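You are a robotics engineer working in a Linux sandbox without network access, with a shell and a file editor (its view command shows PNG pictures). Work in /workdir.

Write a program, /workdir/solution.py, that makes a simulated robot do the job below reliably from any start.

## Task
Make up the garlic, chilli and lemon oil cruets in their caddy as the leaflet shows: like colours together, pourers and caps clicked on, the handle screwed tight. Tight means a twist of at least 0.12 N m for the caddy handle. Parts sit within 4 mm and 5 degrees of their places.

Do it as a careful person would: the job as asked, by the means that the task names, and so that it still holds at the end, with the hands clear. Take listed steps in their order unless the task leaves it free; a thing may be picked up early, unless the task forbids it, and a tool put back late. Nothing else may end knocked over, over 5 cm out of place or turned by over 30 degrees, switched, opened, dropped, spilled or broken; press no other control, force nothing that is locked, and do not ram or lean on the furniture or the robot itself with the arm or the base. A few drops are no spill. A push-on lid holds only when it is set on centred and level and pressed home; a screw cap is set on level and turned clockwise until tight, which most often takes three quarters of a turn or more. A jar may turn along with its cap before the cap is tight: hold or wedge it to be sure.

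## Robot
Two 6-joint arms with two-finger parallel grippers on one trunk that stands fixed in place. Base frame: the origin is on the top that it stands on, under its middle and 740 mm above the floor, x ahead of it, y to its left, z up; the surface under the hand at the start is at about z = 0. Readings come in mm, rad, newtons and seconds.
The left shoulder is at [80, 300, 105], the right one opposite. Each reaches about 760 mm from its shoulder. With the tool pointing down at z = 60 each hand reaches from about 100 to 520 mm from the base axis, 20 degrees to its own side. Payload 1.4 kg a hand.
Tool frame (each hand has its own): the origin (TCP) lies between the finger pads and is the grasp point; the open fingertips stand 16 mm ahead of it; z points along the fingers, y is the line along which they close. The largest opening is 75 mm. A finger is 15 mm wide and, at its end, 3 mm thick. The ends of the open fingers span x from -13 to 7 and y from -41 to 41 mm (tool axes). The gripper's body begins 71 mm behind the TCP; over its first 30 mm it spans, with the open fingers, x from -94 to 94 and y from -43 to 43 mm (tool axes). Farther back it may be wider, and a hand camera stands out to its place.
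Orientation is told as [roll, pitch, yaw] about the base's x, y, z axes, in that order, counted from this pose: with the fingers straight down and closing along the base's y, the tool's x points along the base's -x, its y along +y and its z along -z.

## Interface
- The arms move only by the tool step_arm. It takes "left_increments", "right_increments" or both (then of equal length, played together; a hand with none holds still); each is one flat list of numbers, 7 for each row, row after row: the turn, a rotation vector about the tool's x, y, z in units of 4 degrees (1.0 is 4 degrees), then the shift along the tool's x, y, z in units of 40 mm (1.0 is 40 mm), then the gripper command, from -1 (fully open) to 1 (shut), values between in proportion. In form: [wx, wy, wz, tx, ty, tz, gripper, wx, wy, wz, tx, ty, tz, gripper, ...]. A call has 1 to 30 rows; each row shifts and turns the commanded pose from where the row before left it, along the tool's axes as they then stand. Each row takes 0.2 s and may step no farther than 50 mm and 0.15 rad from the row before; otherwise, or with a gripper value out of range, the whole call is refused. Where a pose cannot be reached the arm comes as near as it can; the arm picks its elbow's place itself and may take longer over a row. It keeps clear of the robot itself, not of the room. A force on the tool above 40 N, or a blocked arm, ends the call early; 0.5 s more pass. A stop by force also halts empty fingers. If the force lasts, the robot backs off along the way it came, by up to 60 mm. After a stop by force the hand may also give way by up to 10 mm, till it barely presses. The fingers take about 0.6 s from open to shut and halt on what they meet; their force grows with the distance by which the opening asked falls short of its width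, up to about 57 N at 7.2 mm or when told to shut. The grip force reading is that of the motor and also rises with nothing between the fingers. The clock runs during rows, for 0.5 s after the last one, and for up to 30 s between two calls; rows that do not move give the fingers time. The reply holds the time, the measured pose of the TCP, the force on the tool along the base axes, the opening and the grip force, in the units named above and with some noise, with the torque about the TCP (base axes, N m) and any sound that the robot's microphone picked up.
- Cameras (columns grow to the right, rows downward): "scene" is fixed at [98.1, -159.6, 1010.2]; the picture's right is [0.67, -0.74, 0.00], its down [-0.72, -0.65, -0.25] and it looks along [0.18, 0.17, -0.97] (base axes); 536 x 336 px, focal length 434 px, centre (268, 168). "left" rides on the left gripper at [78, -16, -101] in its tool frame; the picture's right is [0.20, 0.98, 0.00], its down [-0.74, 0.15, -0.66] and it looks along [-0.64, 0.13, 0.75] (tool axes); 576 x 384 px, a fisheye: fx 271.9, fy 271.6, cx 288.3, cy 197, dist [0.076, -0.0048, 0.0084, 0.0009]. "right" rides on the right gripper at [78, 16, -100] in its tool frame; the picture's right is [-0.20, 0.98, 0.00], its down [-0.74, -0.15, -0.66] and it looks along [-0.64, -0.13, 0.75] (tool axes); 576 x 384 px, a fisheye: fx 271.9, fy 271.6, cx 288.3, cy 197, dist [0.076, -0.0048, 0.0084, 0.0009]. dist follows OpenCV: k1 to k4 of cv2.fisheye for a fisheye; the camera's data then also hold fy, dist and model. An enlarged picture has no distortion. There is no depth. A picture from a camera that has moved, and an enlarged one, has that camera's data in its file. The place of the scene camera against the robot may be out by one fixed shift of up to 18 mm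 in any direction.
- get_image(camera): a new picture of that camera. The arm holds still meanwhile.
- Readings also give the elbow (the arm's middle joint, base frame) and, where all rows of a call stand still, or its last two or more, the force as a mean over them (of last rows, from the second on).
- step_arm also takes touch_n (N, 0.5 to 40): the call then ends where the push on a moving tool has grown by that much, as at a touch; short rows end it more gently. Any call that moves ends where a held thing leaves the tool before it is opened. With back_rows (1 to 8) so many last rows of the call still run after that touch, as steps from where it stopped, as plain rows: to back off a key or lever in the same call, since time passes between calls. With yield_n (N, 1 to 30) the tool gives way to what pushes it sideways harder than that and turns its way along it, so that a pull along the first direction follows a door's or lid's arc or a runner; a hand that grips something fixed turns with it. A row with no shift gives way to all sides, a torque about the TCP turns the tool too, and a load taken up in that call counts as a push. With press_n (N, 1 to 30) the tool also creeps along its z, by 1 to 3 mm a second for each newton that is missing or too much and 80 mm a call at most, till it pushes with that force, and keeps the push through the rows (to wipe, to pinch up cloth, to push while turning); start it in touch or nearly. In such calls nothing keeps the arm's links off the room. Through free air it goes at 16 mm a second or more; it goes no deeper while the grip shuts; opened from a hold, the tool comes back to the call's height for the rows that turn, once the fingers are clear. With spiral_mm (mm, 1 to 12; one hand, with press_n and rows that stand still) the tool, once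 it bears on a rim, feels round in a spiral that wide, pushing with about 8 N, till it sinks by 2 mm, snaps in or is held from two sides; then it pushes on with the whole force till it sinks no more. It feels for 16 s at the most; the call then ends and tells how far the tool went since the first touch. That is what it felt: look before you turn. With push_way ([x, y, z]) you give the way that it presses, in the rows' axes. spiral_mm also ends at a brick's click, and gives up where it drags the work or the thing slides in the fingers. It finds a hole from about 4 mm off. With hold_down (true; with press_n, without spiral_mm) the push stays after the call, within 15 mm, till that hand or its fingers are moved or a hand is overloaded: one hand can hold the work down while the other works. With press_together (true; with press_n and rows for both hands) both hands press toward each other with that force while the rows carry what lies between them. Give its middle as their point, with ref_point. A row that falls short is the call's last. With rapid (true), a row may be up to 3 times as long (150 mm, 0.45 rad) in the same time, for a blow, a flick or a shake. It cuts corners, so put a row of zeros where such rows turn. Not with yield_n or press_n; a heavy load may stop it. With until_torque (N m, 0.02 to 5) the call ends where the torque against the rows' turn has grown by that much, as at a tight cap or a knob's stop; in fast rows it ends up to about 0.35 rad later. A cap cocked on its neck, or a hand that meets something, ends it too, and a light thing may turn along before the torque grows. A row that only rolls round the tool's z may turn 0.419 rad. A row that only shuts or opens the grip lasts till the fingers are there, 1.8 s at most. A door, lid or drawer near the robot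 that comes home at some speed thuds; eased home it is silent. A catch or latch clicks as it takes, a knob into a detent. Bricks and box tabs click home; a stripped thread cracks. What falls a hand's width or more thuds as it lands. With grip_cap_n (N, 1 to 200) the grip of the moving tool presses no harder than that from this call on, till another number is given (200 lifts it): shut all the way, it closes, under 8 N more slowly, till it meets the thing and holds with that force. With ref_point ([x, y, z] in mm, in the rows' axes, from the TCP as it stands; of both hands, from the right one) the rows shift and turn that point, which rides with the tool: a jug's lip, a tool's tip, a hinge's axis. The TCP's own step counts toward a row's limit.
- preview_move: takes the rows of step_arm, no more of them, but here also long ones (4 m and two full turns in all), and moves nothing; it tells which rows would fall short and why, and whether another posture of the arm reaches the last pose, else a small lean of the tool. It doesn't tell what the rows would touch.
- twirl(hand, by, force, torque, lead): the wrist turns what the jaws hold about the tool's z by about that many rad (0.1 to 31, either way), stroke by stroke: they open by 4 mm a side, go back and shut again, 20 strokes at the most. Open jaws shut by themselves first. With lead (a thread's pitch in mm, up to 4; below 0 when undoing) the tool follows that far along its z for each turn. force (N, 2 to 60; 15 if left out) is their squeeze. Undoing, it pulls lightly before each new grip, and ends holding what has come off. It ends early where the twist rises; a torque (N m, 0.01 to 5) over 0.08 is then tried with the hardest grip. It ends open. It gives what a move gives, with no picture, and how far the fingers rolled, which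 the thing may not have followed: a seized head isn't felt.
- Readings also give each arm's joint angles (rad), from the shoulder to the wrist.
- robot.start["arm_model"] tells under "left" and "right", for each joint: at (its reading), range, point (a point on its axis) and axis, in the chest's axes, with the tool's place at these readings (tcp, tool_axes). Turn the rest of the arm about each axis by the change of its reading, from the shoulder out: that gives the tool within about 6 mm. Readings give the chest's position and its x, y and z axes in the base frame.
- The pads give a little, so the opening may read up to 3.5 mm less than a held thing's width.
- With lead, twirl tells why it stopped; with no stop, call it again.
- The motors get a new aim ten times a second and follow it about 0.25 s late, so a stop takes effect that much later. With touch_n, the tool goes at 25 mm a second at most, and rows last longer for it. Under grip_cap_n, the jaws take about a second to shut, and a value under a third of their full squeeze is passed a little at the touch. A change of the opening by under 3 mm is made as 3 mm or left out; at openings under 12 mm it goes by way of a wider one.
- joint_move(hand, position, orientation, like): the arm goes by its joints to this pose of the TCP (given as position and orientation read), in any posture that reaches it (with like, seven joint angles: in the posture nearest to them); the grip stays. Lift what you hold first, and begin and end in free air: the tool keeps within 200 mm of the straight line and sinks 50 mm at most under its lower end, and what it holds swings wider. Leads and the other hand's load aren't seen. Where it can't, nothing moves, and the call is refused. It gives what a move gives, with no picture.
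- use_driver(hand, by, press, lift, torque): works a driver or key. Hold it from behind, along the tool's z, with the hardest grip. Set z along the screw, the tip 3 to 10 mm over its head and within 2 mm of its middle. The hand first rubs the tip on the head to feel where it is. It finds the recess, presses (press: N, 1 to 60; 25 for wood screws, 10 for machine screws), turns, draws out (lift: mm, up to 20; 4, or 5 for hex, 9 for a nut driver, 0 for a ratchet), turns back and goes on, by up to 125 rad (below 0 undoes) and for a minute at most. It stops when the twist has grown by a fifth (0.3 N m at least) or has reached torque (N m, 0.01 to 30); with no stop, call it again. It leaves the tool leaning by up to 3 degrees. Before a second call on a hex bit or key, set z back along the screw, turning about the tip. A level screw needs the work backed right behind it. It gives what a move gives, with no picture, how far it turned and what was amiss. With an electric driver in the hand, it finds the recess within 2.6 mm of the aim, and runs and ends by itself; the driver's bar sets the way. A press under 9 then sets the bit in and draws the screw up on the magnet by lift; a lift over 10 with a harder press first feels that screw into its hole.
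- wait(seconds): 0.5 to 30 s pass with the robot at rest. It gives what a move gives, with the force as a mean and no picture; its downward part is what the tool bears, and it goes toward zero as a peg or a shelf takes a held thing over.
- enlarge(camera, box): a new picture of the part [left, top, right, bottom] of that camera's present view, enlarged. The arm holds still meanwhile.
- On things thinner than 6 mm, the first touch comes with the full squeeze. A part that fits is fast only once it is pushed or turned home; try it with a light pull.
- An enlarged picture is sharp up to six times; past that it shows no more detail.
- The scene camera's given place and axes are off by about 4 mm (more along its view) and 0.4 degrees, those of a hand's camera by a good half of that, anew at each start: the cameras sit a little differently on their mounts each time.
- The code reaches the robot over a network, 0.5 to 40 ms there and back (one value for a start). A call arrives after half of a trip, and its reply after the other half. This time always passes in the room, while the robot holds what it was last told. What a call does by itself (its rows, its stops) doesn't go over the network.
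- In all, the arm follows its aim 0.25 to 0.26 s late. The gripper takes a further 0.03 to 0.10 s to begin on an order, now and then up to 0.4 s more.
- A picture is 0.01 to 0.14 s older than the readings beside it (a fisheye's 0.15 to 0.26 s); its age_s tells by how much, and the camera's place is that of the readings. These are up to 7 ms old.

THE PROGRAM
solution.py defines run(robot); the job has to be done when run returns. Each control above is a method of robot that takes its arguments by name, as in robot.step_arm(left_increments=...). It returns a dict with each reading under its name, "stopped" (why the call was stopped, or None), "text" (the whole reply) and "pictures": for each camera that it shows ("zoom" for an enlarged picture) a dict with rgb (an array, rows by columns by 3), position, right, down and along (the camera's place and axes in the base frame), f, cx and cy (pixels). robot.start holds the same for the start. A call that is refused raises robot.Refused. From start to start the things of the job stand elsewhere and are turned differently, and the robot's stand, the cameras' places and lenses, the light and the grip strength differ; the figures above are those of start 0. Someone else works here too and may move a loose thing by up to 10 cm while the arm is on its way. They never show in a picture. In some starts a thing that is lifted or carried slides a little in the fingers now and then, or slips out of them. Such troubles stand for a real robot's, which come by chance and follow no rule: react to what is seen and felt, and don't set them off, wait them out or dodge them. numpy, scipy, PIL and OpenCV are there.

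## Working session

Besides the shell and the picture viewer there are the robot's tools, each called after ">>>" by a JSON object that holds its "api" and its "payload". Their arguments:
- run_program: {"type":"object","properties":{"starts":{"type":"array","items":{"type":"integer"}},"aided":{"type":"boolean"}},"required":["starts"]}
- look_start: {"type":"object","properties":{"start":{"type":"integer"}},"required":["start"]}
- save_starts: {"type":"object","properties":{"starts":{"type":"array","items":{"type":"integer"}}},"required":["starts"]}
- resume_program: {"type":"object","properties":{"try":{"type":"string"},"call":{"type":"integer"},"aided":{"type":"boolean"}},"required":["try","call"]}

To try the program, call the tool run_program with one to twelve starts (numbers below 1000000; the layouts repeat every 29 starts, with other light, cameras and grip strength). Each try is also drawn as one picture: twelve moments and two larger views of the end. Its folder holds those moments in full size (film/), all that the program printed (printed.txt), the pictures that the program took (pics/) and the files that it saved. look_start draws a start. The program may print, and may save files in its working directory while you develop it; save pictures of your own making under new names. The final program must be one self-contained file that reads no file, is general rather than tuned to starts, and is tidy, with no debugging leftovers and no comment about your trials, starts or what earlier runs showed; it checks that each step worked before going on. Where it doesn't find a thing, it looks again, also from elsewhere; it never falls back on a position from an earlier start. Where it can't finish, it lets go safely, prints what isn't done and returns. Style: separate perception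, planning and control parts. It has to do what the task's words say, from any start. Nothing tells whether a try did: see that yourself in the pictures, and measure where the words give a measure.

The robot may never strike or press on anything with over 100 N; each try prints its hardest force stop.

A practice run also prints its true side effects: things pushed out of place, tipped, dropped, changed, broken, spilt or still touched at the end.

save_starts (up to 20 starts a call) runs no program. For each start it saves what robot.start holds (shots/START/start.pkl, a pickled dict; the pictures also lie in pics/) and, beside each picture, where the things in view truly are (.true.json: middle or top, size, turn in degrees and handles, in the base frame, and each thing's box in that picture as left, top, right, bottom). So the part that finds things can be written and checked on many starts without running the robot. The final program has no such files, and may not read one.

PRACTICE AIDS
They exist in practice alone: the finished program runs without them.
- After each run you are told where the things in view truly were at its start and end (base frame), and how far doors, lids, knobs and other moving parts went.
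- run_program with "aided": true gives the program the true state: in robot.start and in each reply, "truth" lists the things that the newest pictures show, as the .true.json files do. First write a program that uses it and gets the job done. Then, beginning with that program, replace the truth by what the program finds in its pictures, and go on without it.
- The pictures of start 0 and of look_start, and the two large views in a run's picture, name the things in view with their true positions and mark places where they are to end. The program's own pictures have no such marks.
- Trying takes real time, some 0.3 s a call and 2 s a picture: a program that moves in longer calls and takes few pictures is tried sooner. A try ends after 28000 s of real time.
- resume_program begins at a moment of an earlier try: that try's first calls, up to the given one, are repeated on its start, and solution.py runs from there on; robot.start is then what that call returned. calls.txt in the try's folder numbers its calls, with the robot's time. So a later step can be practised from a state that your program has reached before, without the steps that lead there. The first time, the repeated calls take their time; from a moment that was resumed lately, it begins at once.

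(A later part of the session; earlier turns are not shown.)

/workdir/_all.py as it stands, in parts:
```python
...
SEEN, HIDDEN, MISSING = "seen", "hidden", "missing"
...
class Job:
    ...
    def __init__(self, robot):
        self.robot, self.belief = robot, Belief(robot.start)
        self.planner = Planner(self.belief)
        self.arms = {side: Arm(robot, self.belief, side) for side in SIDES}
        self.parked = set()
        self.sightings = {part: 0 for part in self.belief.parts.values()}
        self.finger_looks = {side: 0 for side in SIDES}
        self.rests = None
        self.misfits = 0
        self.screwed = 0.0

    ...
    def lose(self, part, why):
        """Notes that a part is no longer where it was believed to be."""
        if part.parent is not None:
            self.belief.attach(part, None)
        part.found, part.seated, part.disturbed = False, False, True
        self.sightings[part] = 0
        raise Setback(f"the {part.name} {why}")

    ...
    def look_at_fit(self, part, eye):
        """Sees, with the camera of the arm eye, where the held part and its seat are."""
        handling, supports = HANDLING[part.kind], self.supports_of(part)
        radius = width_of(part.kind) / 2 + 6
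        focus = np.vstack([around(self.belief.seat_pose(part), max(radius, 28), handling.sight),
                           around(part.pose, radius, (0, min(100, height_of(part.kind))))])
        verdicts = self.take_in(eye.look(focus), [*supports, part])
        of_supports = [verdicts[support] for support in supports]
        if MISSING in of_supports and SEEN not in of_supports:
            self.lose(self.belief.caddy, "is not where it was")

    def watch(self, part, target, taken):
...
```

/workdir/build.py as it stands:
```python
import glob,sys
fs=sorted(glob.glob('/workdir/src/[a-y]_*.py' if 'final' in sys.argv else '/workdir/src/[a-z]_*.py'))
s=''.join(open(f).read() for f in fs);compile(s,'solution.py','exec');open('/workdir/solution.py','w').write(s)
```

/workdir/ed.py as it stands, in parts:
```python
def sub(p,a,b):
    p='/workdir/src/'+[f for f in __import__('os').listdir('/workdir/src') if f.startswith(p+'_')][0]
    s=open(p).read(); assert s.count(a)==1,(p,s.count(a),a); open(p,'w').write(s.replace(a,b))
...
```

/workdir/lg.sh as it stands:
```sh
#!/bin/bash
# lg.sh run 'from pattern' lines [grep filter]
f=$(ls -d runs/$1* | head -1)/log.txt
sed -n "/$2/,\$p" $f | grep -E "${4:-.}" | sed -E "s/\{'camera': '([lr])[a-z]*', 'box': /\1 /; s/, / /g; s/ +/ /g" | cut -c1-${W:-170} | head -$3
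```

View /workdir/m.png

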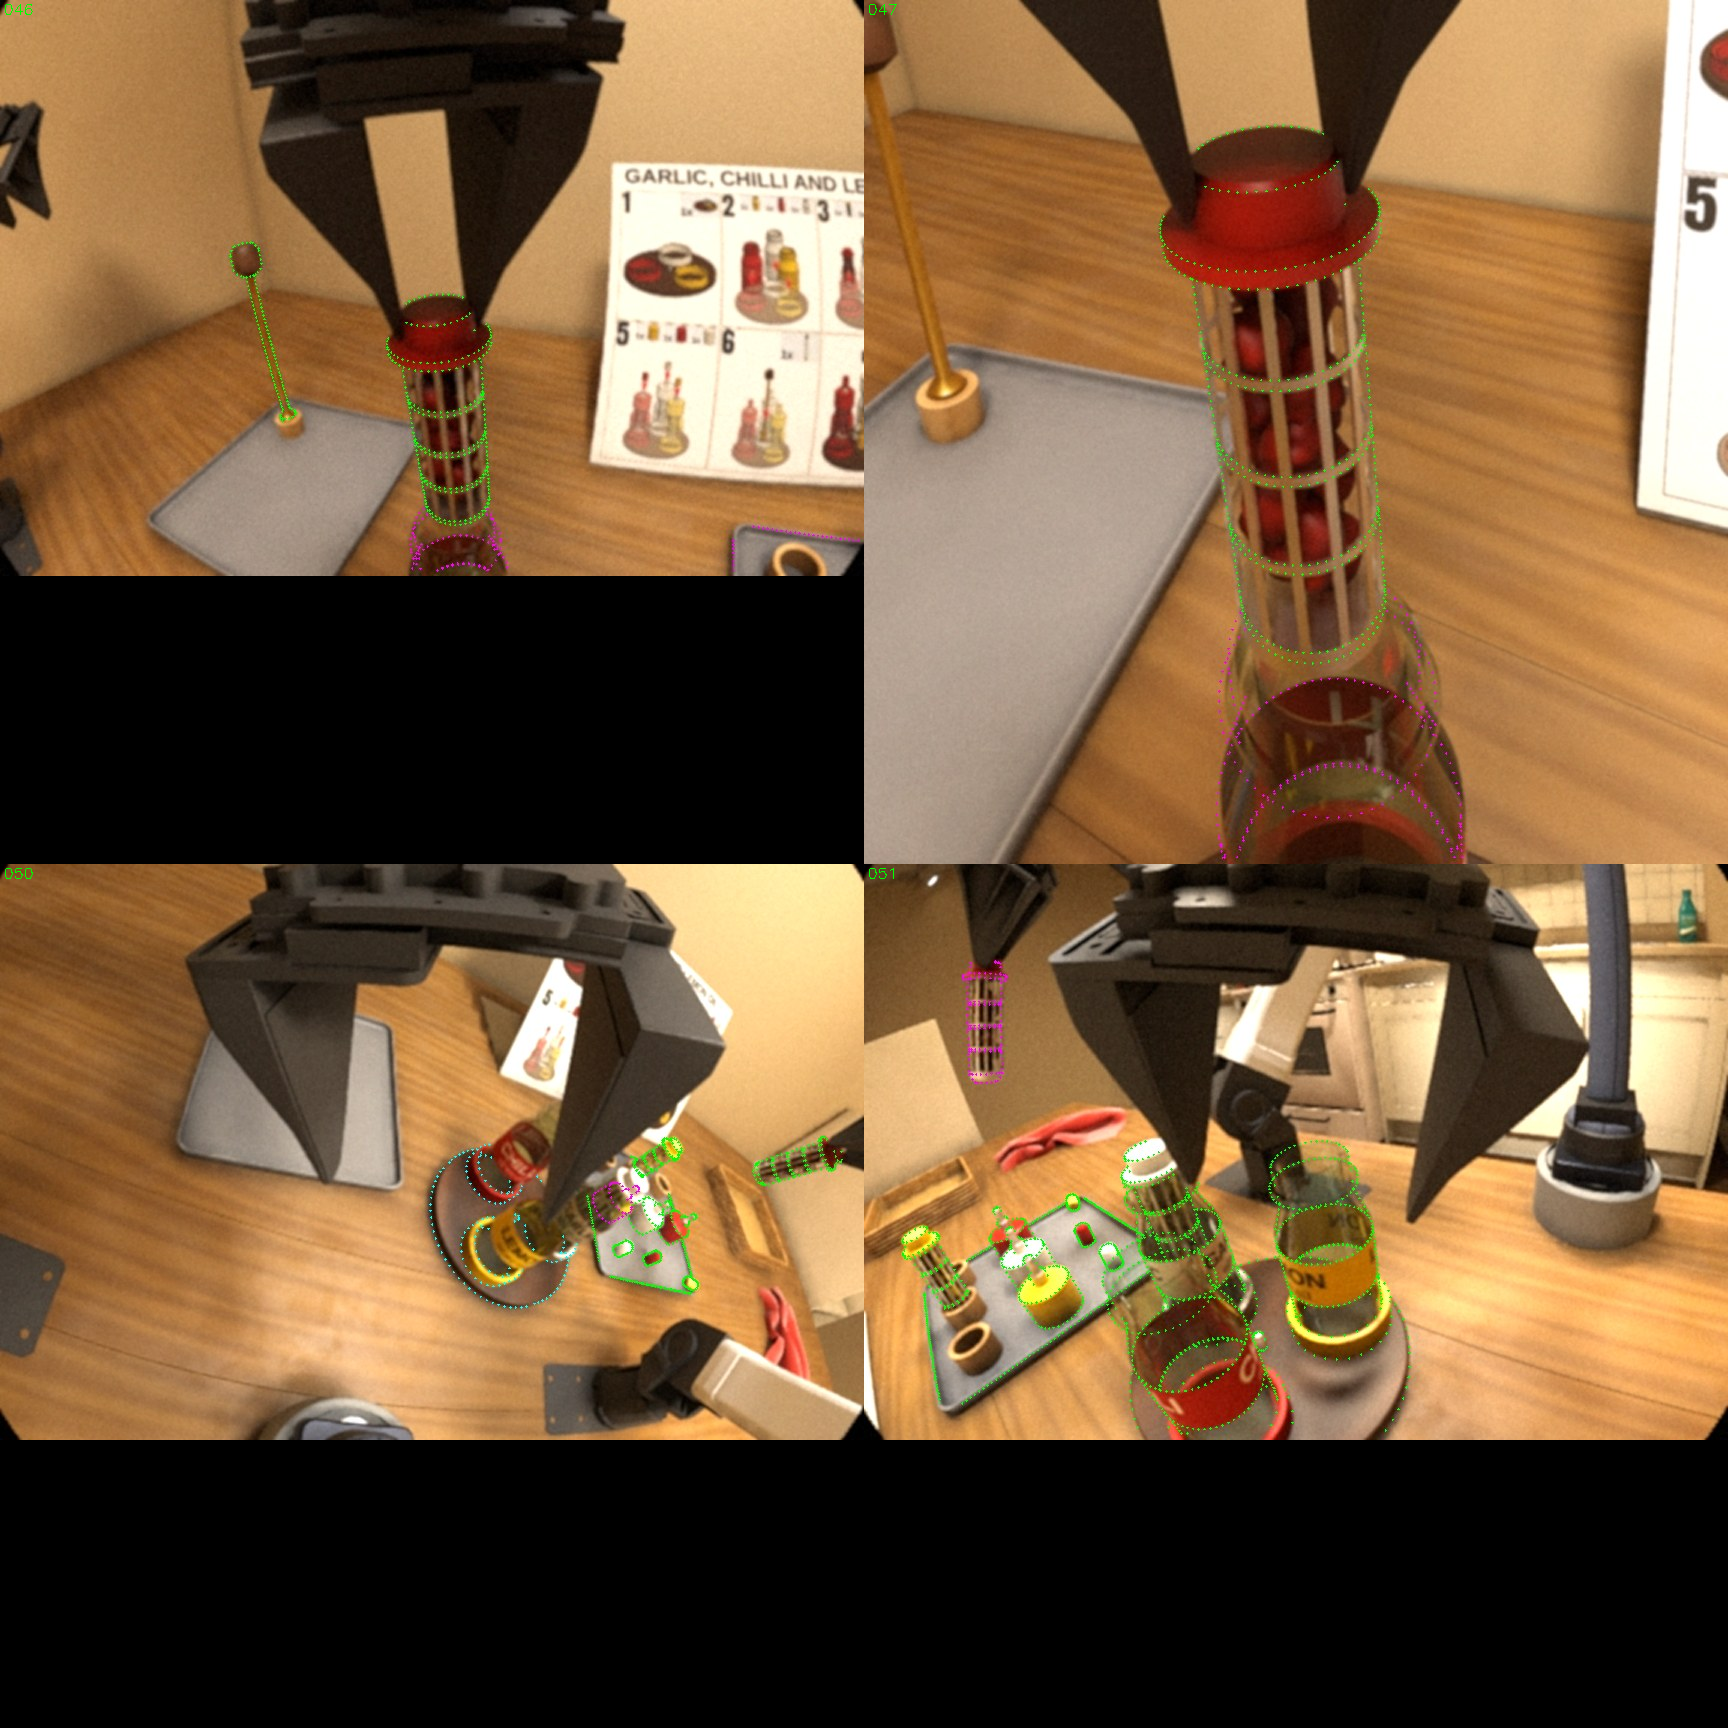

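```bash
cd /workdir && cp -r src src_bak9 && cat ed.py && python3 - <<'E'
from ed import *
sub('g','''        """Sees, with the camera of the arm eye, where the held part and its seat are."""
''','''        """Sees, with the camera of the arm eye, where the held part and its seat are.

        Clear glass is easily overlooked, so each time it takes one view more to give the seat up.
        """
''')
sub('g','''        if MISSING in of_supports and SEEN not in of_supports:
            self.lose(self.belief.caddy, "is not where it was")
''','''        self.misses = 0 if SEEN in of_supports else self.misses + (MISSING in of_supports)
        if self.misses > self.misfits:
            self.misses, self.misfits = 0, self.misfits + 1
            self.lose(self.belief.caddy, "is not where it was")
''')
sub('g','''        self.misfits = 0
        self.screwed''','''        self.misfits = self.misses = 0
        self.screwed''')
E
cat src/z_debug.py | sed -n 60,121p; W=150 ./lg.sh 031_start225 'call 15[0-9]' 5
```

```text
def sub(p,a,b):
    p='/workdir/src/'+[f for f in __import__('os').listdir('/workdir/src') if f.startswith(p+'_')][0]
    s=open(p).read(); assert s.count(a)==1,(p,s.count(a),a); open(p,'w').write(s.replace(a,b))
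def cut(p,a,b,new):
    p='/workdir/src/'+[f for f in __import__('os').listdir('/workdir/src') if f.startswith(p+'_')][0]
    s=open(p).read(); i=s.index(a); j=s.index(b,i+1) if b else len(s); open(p,'w').write(s[:i]+new+s[j:])
def _mark(v, part, col):
    sp = inverse(v.tool.camera.pose) @ part.pose; o, _ = v.outline(part, sp)
    if 'marks' in v.__dict__: v.keep(); v.marks.append((v.picture.project(apply(sp, o.points)), col))
def _fits():
    s = ' '.join('-' if f is None else 'm%.2f t%.1f s%.0f v%.2f b%.1f;' % (f.fit.matched, f.fit.tinted, f.fit.surprise, f.share, f.breadth) for f in _FITS[-3:]); any_ = any(f is not None for f in _FITS); _FITS.clear(); return s, any_
def _before_follow(v, part):
    _FITS.clear(); _N['was'] = inverse(v.tool.pose) @ part.pose
def _follow(r, v, part):
    s, any_ = _fits()
    if any_:
        _mark(v, part, (0, 255, 0) if r == SEEN else (255, 0, 255)); now = inverse(v.tool.pose) @ part.pose
        d = v.tool.pose[:3, :3] @ (apply(now, UP * height_of(part.kind) / 2) - apply(_N['was'], UP * height_of(part.kind) / 2))
        t = _N['truth'].get(TN.get(part.name))
        L('    ', part.name, r, s, 'd', d, 'at', part.middle.round(1), 'lean %.1f' % (lean_of(part.pose) / DEG), 'true %s %s' % (np.round(t['centre'], 1), t['tilt']) if t else '')
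def _find(r, v, part, *a):
    s, any_ = _fits()
    if r: _mark(v, part, (255, 255, 0))
    if any_: L('    FIND', part.name, r, s, (part.middle.round(1), 'lean %.0f' % (lean_of(part.pose) / DEG)) if r else '')
_wrap(Arm, 'look', after=_look)
_wrap(View, 'fit', after=lambda r, *a, **k: _FITS.append(r))
_wrap(View, 'follow', _before_follow, _follow)
_wrap(View, 'find', lambda *a: _FITS.clear(), _find)
def _true_rel(part, sup):
    a, b = (_N['truth'].get(TN.get(p.name)) for p in (part, sup))
    return np.array(a['centre']) - b['centre'] if a and b else ''
def _rel(job, part):
    sup, loc = job.belief.seat_of(part); rel, H = job.belief.relation(part, sup)
    L('    REL', part.name, 'off', job.belief.seat_pose(part)[:3, :3] @ (rel[:3, 3] - loc[:3, 3]), 'lean %.1f' % (lean_of(rel) / DEG), 'sig', np.sqrt(np.diag(job.belief.spread(H)))[:3], 'true', _true_rel(part, sup))
_wrap(Job, 'look_at_fit', after=lambda r, job, part, e: _rel(job, part))
_wrap(Belief, 'doubt_of_reach', after=lambda r, b, t, j, p: _N.get('dr') != round(r, 2) and (_N.update(dr=round(r, 2)), L('    REACH', t.side, p.name, '%.1f' % r)))
_wrap(Job, 'confirm', after=lambda r, job, arm, part: _rel(job, part))
_wrap(View, 'reconsider', after=lambda r, v, part: L('    WAY', r, _fits()[0], 'head %.0f' % (heading_of(part.pose[:3, 2]) / DEG)))
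_wrap(Planner, 'next_pick', after=lambda r, pl, part: L('PLAN', part.name, r and (r.side, 'cost %.1f tilt %.0f open %.0f' % (r.cost, np.arctan2(-r.grasp[2, 0], -r.grasp[2, 2]) / DEG, r.opening), 'gap', r.gap, 'w', r.width, r.rests and (len(r.rests), 'lean %.0f' % (lean_of(r.rests[0].pose) / DEG)))))
_wrap(Planner, 'stroke', after=lambda r, *a: L('STROKE', np.degrees(r))); Planner.stroke = staticmethod(Planner.stroke)
for _n in ('pick', 'close_on', 'carry', 'insert', 'set_down', 'release', 'make_up', 'mount_handle', 'tighten'):
    _wrap(Job, _n, lambda job, *a, _n=_n, **k: L('==', _n, [getattr(x, 'name', '') for x in a], 'cpu %.0f' % time.process_time()))
class _P(pickle.Pickler):
    def persistent_id(s, o):
        if isinstance(o, Proxy): return 'robot'
        if isinstance(o, type) and globals().get(o.__name__) is o: return o.__name__
class _U(pickle.Unpickler):
    def persistent_load(s, n): return _N['robot'] if n == 'robot' else globals()[n]
def _save(job, *a, **k):
    for t in job.belief.tools.values(): t.lens.image = None
    with open(f"state_{_N['call']}.pkl", 'wb') as f: _P(f).dump(job)
_wrap(Job, 'advance', _save)
if CFG.get('resume'):
    def _init(job, robot):
        _N['robot'] = robot; _N['call'] = CFG['call']
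        old = _U(open(f"/workdir/runs/{CFG['resume']}/state_{CFG['call']}.pkl", 'rb')).load()
        job.misfits = 0; job.__dict__.update(old.__dict__)
        for t in job.belief.tools.values(): t.__dict__.setdefault('suspect', [])
    Job.__init__ = _init; Job.survey = lambda job: None
if os.path.exists('/workdir/exp.py'): exec(open('/workdir/exp.py').read())
_run = run
def run(robot):
    try:
        _run(Proxy(robot))
    except Exception:
        print(traceback.format_exc()[-900:])
    _flush_view()
    print('calls', _N['call'], 'pics', _N['pic'], 'cpu %.0f' % time.process_time())
```

```bash
cd /workdir && sed -i 's/job.misfits = 0; job.__dict__/job.misfits = job.misses = 0; job.__dict__/' src/z_debug.py && grep -n "Trying\|== carry\|== pick" runs/031_start225/log.txt | head -20 | cut -c1-150; sed -n 150,172p runs/031_start225/calls.txt | cut -c1-100; echo '{"resume":"031_start225","call":157}' > cfg.json && python3 build.py
```

```text
44:== pick ['white cruet'] cpu 12
90:== carry ['white cruet'] cpu 17
136:== pick ['red cruet'] cpu 19
179:== carry ['red cruet'] cpu 22
218:== pick ['yellow cruet'] cpu 25
251:== carry ['yellow cruet'] cpu 27
294:== pick ['white infuser'] cpu 30
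336:== carry ['white infuser'] cpu 34
404:== pick ['red infuser'] cpu 39
431:== carry ['red infuser'] cpu 41
444:PRINT #174 Trying again: the caddy is not where it was
500:== carry ['red infuser'] cpu 52
514:PRINT #191 Trying again: the caddy is not where it was
539:== carry ['red infuser'] cpu 58
551:PRINT #201 Trying again: the caddy is not where it was
585:== carry ['red infuser'] cpu 65
597:PRINT #213 Trying again: the caddy is not where it was
634:== carry ['red infuser'] cpu 72
646:PRINT #225 Trying again: the caddy is not where it was
707:== carry ['red infuser'] cpu 85
150 240.2 s step_arm
151 241.6 s step_arm
152 242.9 s step_arm
153 244.3 s step_arm
154 245.4 s step_arm
155 246.8 s step_arm
156 247.9 s step_arm
157 248.0 s enlarge
158 252.5 s step_arm
159 252.6 s get_image
160 253.0 s enlarge
161 254.1 s step_arm
162 255.4 s step_arm
163 255.5 s enlarge
164 257.4 s step_arm
165 258.3 s step_arm
166 259.3 s step_arm
167 259.3 s enlarge
168 261.5 s step_arm
169 262.9 s step_arm
170 268.2 s step_arm
171 268.3 s get_image
172 269.9 s step_arm
```

>>> {"api": "resume_program", "payload": {"try": "031_start225", "call": 157}}

```text
start 225: the program ran to its end; ended at 828 s after 385 calls; force stops 0; side effects: none; picture: runs/032_start225/film.png
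truly, at the start (base frame, mm): cruet caddy middle [233.0, -155.0, 15.0], turned 177.0 degrees; garlic oil cruet middle [275.0, 25.0, 62.0], turned -80.0 degrees; garlic infuser middle [386.0, -494.0, 54.0], turned -90.0 degrees; chilli oil cruet middle [385.0, 44.0, 62.0], turned -80.0 degrees; chilli infuser middle [387.0, -344.0, 54.0], turned -90.0 degrees; lemon oil cruet middle [280.0, 125.0, 62.0], turned -80.0 degrees; lemon infuser middle [387.0, -419.0, 54.0], turned -90.0 degrees; white pourer middle [309.0, -418.0, 33.0], turned -90.0 degrees; white spout cap middle [243.0, -348.0, 15.0], turned -90.0 degrees; red pourer middle [308.0, -496.0, 33.0], turned -90.0 degrees; red spout cap middle [243.0, -418.0, 15.0], turned -90.0 degrees; yellow pourer middle [309.0, -340.0, 33.0], turned -90.0 degrees; yellow spout cap middle [219.0, -520.0, 11.0], turned 165.0 degrees; caddy handle middle [384.0, 143.0, 114.0], turned -80.0 degrees; cruet tray middle [328.0, 82.0, 13.0], turned -80.0 degrees; pourer tray middle [317.0, -418.0, 13.0], turned -90.0 degrees
truly, at the end (base frame, mm): cruet caddy middle [233.0, -155.0, 15.0], turned 177.0 degrees; garlic oil cruet middle [231.0, -206.0, 72.0], turned -129.0 degrees; garlic infuser middle [231.0, -206.0, 94.0], turned -48.0 degrees; chilli oil cruet middle [279.0, -133.0, 72.0], turned -114.0 degrees; chilli infuser middle [280.0, -132.0, 94.0], turned -35.0 degrees; lemon oil cruet middle [190.0, -126.0, 72.0], turned -114.0 degrees; lemon infuser middle [190.0, -125.0, 94.0], turned -20.0 degrees; white pourer middle [231.0, -206.0, 147.0], turned -34.0 degrees; white spout cap middle [231.0, -206.0, 171.0], turned -19.0 degrees; red pourer middle [279.0, -133.0, 147.0], turned -4.0 degrees; red spout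 cap middle [279.0, -133.0, 171.0], turned -4.0 degrees; yellow pourer middle [190.0, -126.0, 147.0], turned -67.0 degrees; yellow spout cap middle [190.0, -126.0, 171.0], turned -161.0 degrees; caddy handle middle [274.0, -45.0, 21.0], turned 152.0 degrees; pourer tray middle [317.0, -418.0, 13.0], turned -90.0 degrees; leaflet middle [593.0, -365.0, 133.0], turned -84.0 degrees
Trying again: the caddy is not where it was
Trying again: a pose is out of reach
Trying again: a pose is out of reach
Trying again: a pose is out of reach
Trying again: a pose is out of reach
Trying again: a pose is out of reach
Trying again: a pose is out of reach
Trying again: a pose is out of reach
Trying again: a pose is out of reach
Trying again: a pose is out of reach
Trying again: a pose is out of reach
Trying again: a pose is out of reach
Trying again: a pose is out of reach
Trying again: a pose is out of reach
Trying again: a pose is out of reach
Trying again: a pose is out of reach
Trying again: a pose is out of reach
Trying again: a pose is out of reach
Trying again: a pose is out of reach
Trying again: a pose is out of reach
Trying again: a pose is out of reach
Trying again: a pose is out of reach
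Trying again: a pose is out of reach
Trying again: a pose is out of reach
Stopped, since the handle will not go to its place. Not done: handle
calls 542 pics 91 cpu 107
```

```bash
cd /workdir && W=200 ./lg.sh 032 "== make_up \['handle'\]" 70 | grep -v "white \|red \|yellow " | head -70
```

```text
== make_up ['handle'] cpu 96
== pick ['handle'] cpu 96
PLAN handle ('left' 'cost 0.8 tilt 40 open 44' 'gap' 3.0 'w' 28 None)
#497 step r n=26 t=749.7 p=[234.9 -379.0 306.4] F=[-0.46 -0.14 -1.1] M=[0.02 -0.01 0.03] w=27.8 
 REACH left caddy 1.1
 REACH left handle 2.7
#498 step l n=17 t=753.8 p=[378.6 145.3 257.9] F=[-0.48 0.56 -0.63] M=[0.01 0.04 0.02] w=44.0 
#499 PIC 86 {'camera': 'left'}
 handle seen m0.97 t1.0 s2 v0.46 b2.4; d [1.83 0.42 0.91] at [385.9 138.2 113.4] lean 0.3 
 tray seen m0.95 t1.0 s0 v0.42 b1.1; d [ 0.21 -0.02 0.12] at [ 310.8 -421.8 5.1] lean 0.2 
#500 PIC 87 l [213 0 382 169]}
 handle seen m0.99 t1.0 s1 v0.48 b0.2; d [-0.04 0.15 0.13] at [385.9 138.2 113.4] lean 0.3 
#501 step l n=2 t=755.3 p=[379.8 143.4 256.5] F=[-1.5 0.9 -0.3] M=[0.02 0.03 -0.03] w=44.0 
#502 step l n=3 t=756.4 p=[381.5 143.7 232.2] F=[1.1 -1.1 1.7] M=[-0.02 0.0 0.01] w=44.0 
#503 PIC 88 l [188 0 396 208]}
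 handle seen m0.99 t1.0 s1 v0.57 b1.8; d [0.67 0.54 0.34] at [385.9 138.2 113.4] lean 0.3 
#504 step l n=3 t=758.2 p=[380.2 144.3 214.3] F=[0.0 -0.2 0.7] M=[-0.03 0.03 -0.01] w=44.0 {'touch_n': 12} 
#505 step l n=2 t=759.2 p=[380.7 145.0 214.4] F=[-0.1 0.0 -0.1] M=[0.02 0.03 0.01] w=44.0 
#506 PIC 89 l [177 3 397 223]}
 handle seen m0.98 t1.0 s2 v0.62 b1.5; d [0.48 0.66 0.31] at [385.9 138.3 113.4] lean 0.2 
== close_on ['' 'handle'] cpu 97
#507 step l n=3 t=760.8 p=[380.5 144.9 214.5] F=[0.57 -0.19 0.75] M=[0.01 -0.01 -0.03] w=26.6 
#508 step l n=4 t=762.1 p=[379.0 146.1 240.0] F=[-1.5 0.8 -2.0] M=[-0.01 -0.01 -0.04] w=26.6 
== carry ['handle'] cpu 97
#509 step l n=14 t=765.7 p=[238.2 -41.0 258.7] F=[0.11 0.95 -1.04] M=[0.04 0.06 0.02] w=26.6 
#510 PIC 90 {'camera': 'left'}
 caddy hidden m0.77 t0.8 s0 v0.22 b4.1; d [0. 0. 0.] at [ 230.4 -157.8 15.7] lean 0.2 
 handle seen m0.78 t1.0 s0 v0.52 b0.6; d [ 0.28 0.24 -0.04] at [240.4 -49.3 156. ] lean 0.7 
 tray seen m0.74 t1.0 s0 v0.58 b1.1; d [-0.1 -0.07 0.06] at [ 310.8 -421.7 5.1] lean 0.2 
== mount_handle ['' 'handle'] cpu 98
#511 step r n=30 t=774.3 p=[150.1 -171.3 189.6] F=[1.4 0.2 1.9] M=[-0.07 0.02 -0.04] w=74.7 
#512 step r n=11 t=777.0 p=[140.2 -163.3 157.3] F=[-1.38 -0.75 6.72] M=[0.12 -0.09 0.0] w=74.6 
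#513 PIC 91 {'camera': 'right'}
 caddy seen m0.67 t1.0 s3 v0.28 b2.8; m0.68 t1.0 s1 v0.27 b6.1; d [-2.47 -1.46 -1.75] at [ 230.2 -157.7 15.7] lean 0.3 
 handle seen m0.84 t1.0 s0 v0.83 b1.2; d [ 0.16 -0.33 -0.19] at [240.3 -49.9 155.9] lean 0.6 
#514 step r n=30 t=785.5 p=[242.1 -342.1 278.2] F=[0.9 1.2 0.5] M=[0.03 0.04 0.01] w=74.7 
#515 step r n=11 t=788.2 p=[235.4 -377.8 298.7] F=[0.61 1.13 -0.39] M=[0.03 0.03 -0.02] w=74.7 
#516 step l n=12 t=791.2 p=[235.7 -148.9 259.3] F=[0.1 1.5 -2.3] M=[-0.04 -0.02 -0.01] w=26.5 
STROKE [48. 24.]
PRINT #516 Trying again: a pose is out of reach
== carry ['handle'] cpu 102
#517 step l n=2 t=792.2 p=[235.0 -148.2 253.8] F=[0.5 -1.1 -0.7] M=[0.03 0.01 0.03] w=26.5 
== mount_handle ['' 'handle'] cpu 102
STROKE [48. 24.]
PRINT #517 Trying again: a pose is out of reach
== carry ['handle'] cpu 102
#518 step l n=2 t=793.2 p=[234.4 -147.1 257.2] F=[0.2 0.7 -0.6] M=[0.02 -0.02 0.03] w=26.5 
== mount_handle ['' 'handle'] cpu 102
STROKE [48. 24.]
PRINT #518 Trying again: a pose is out of reach
```

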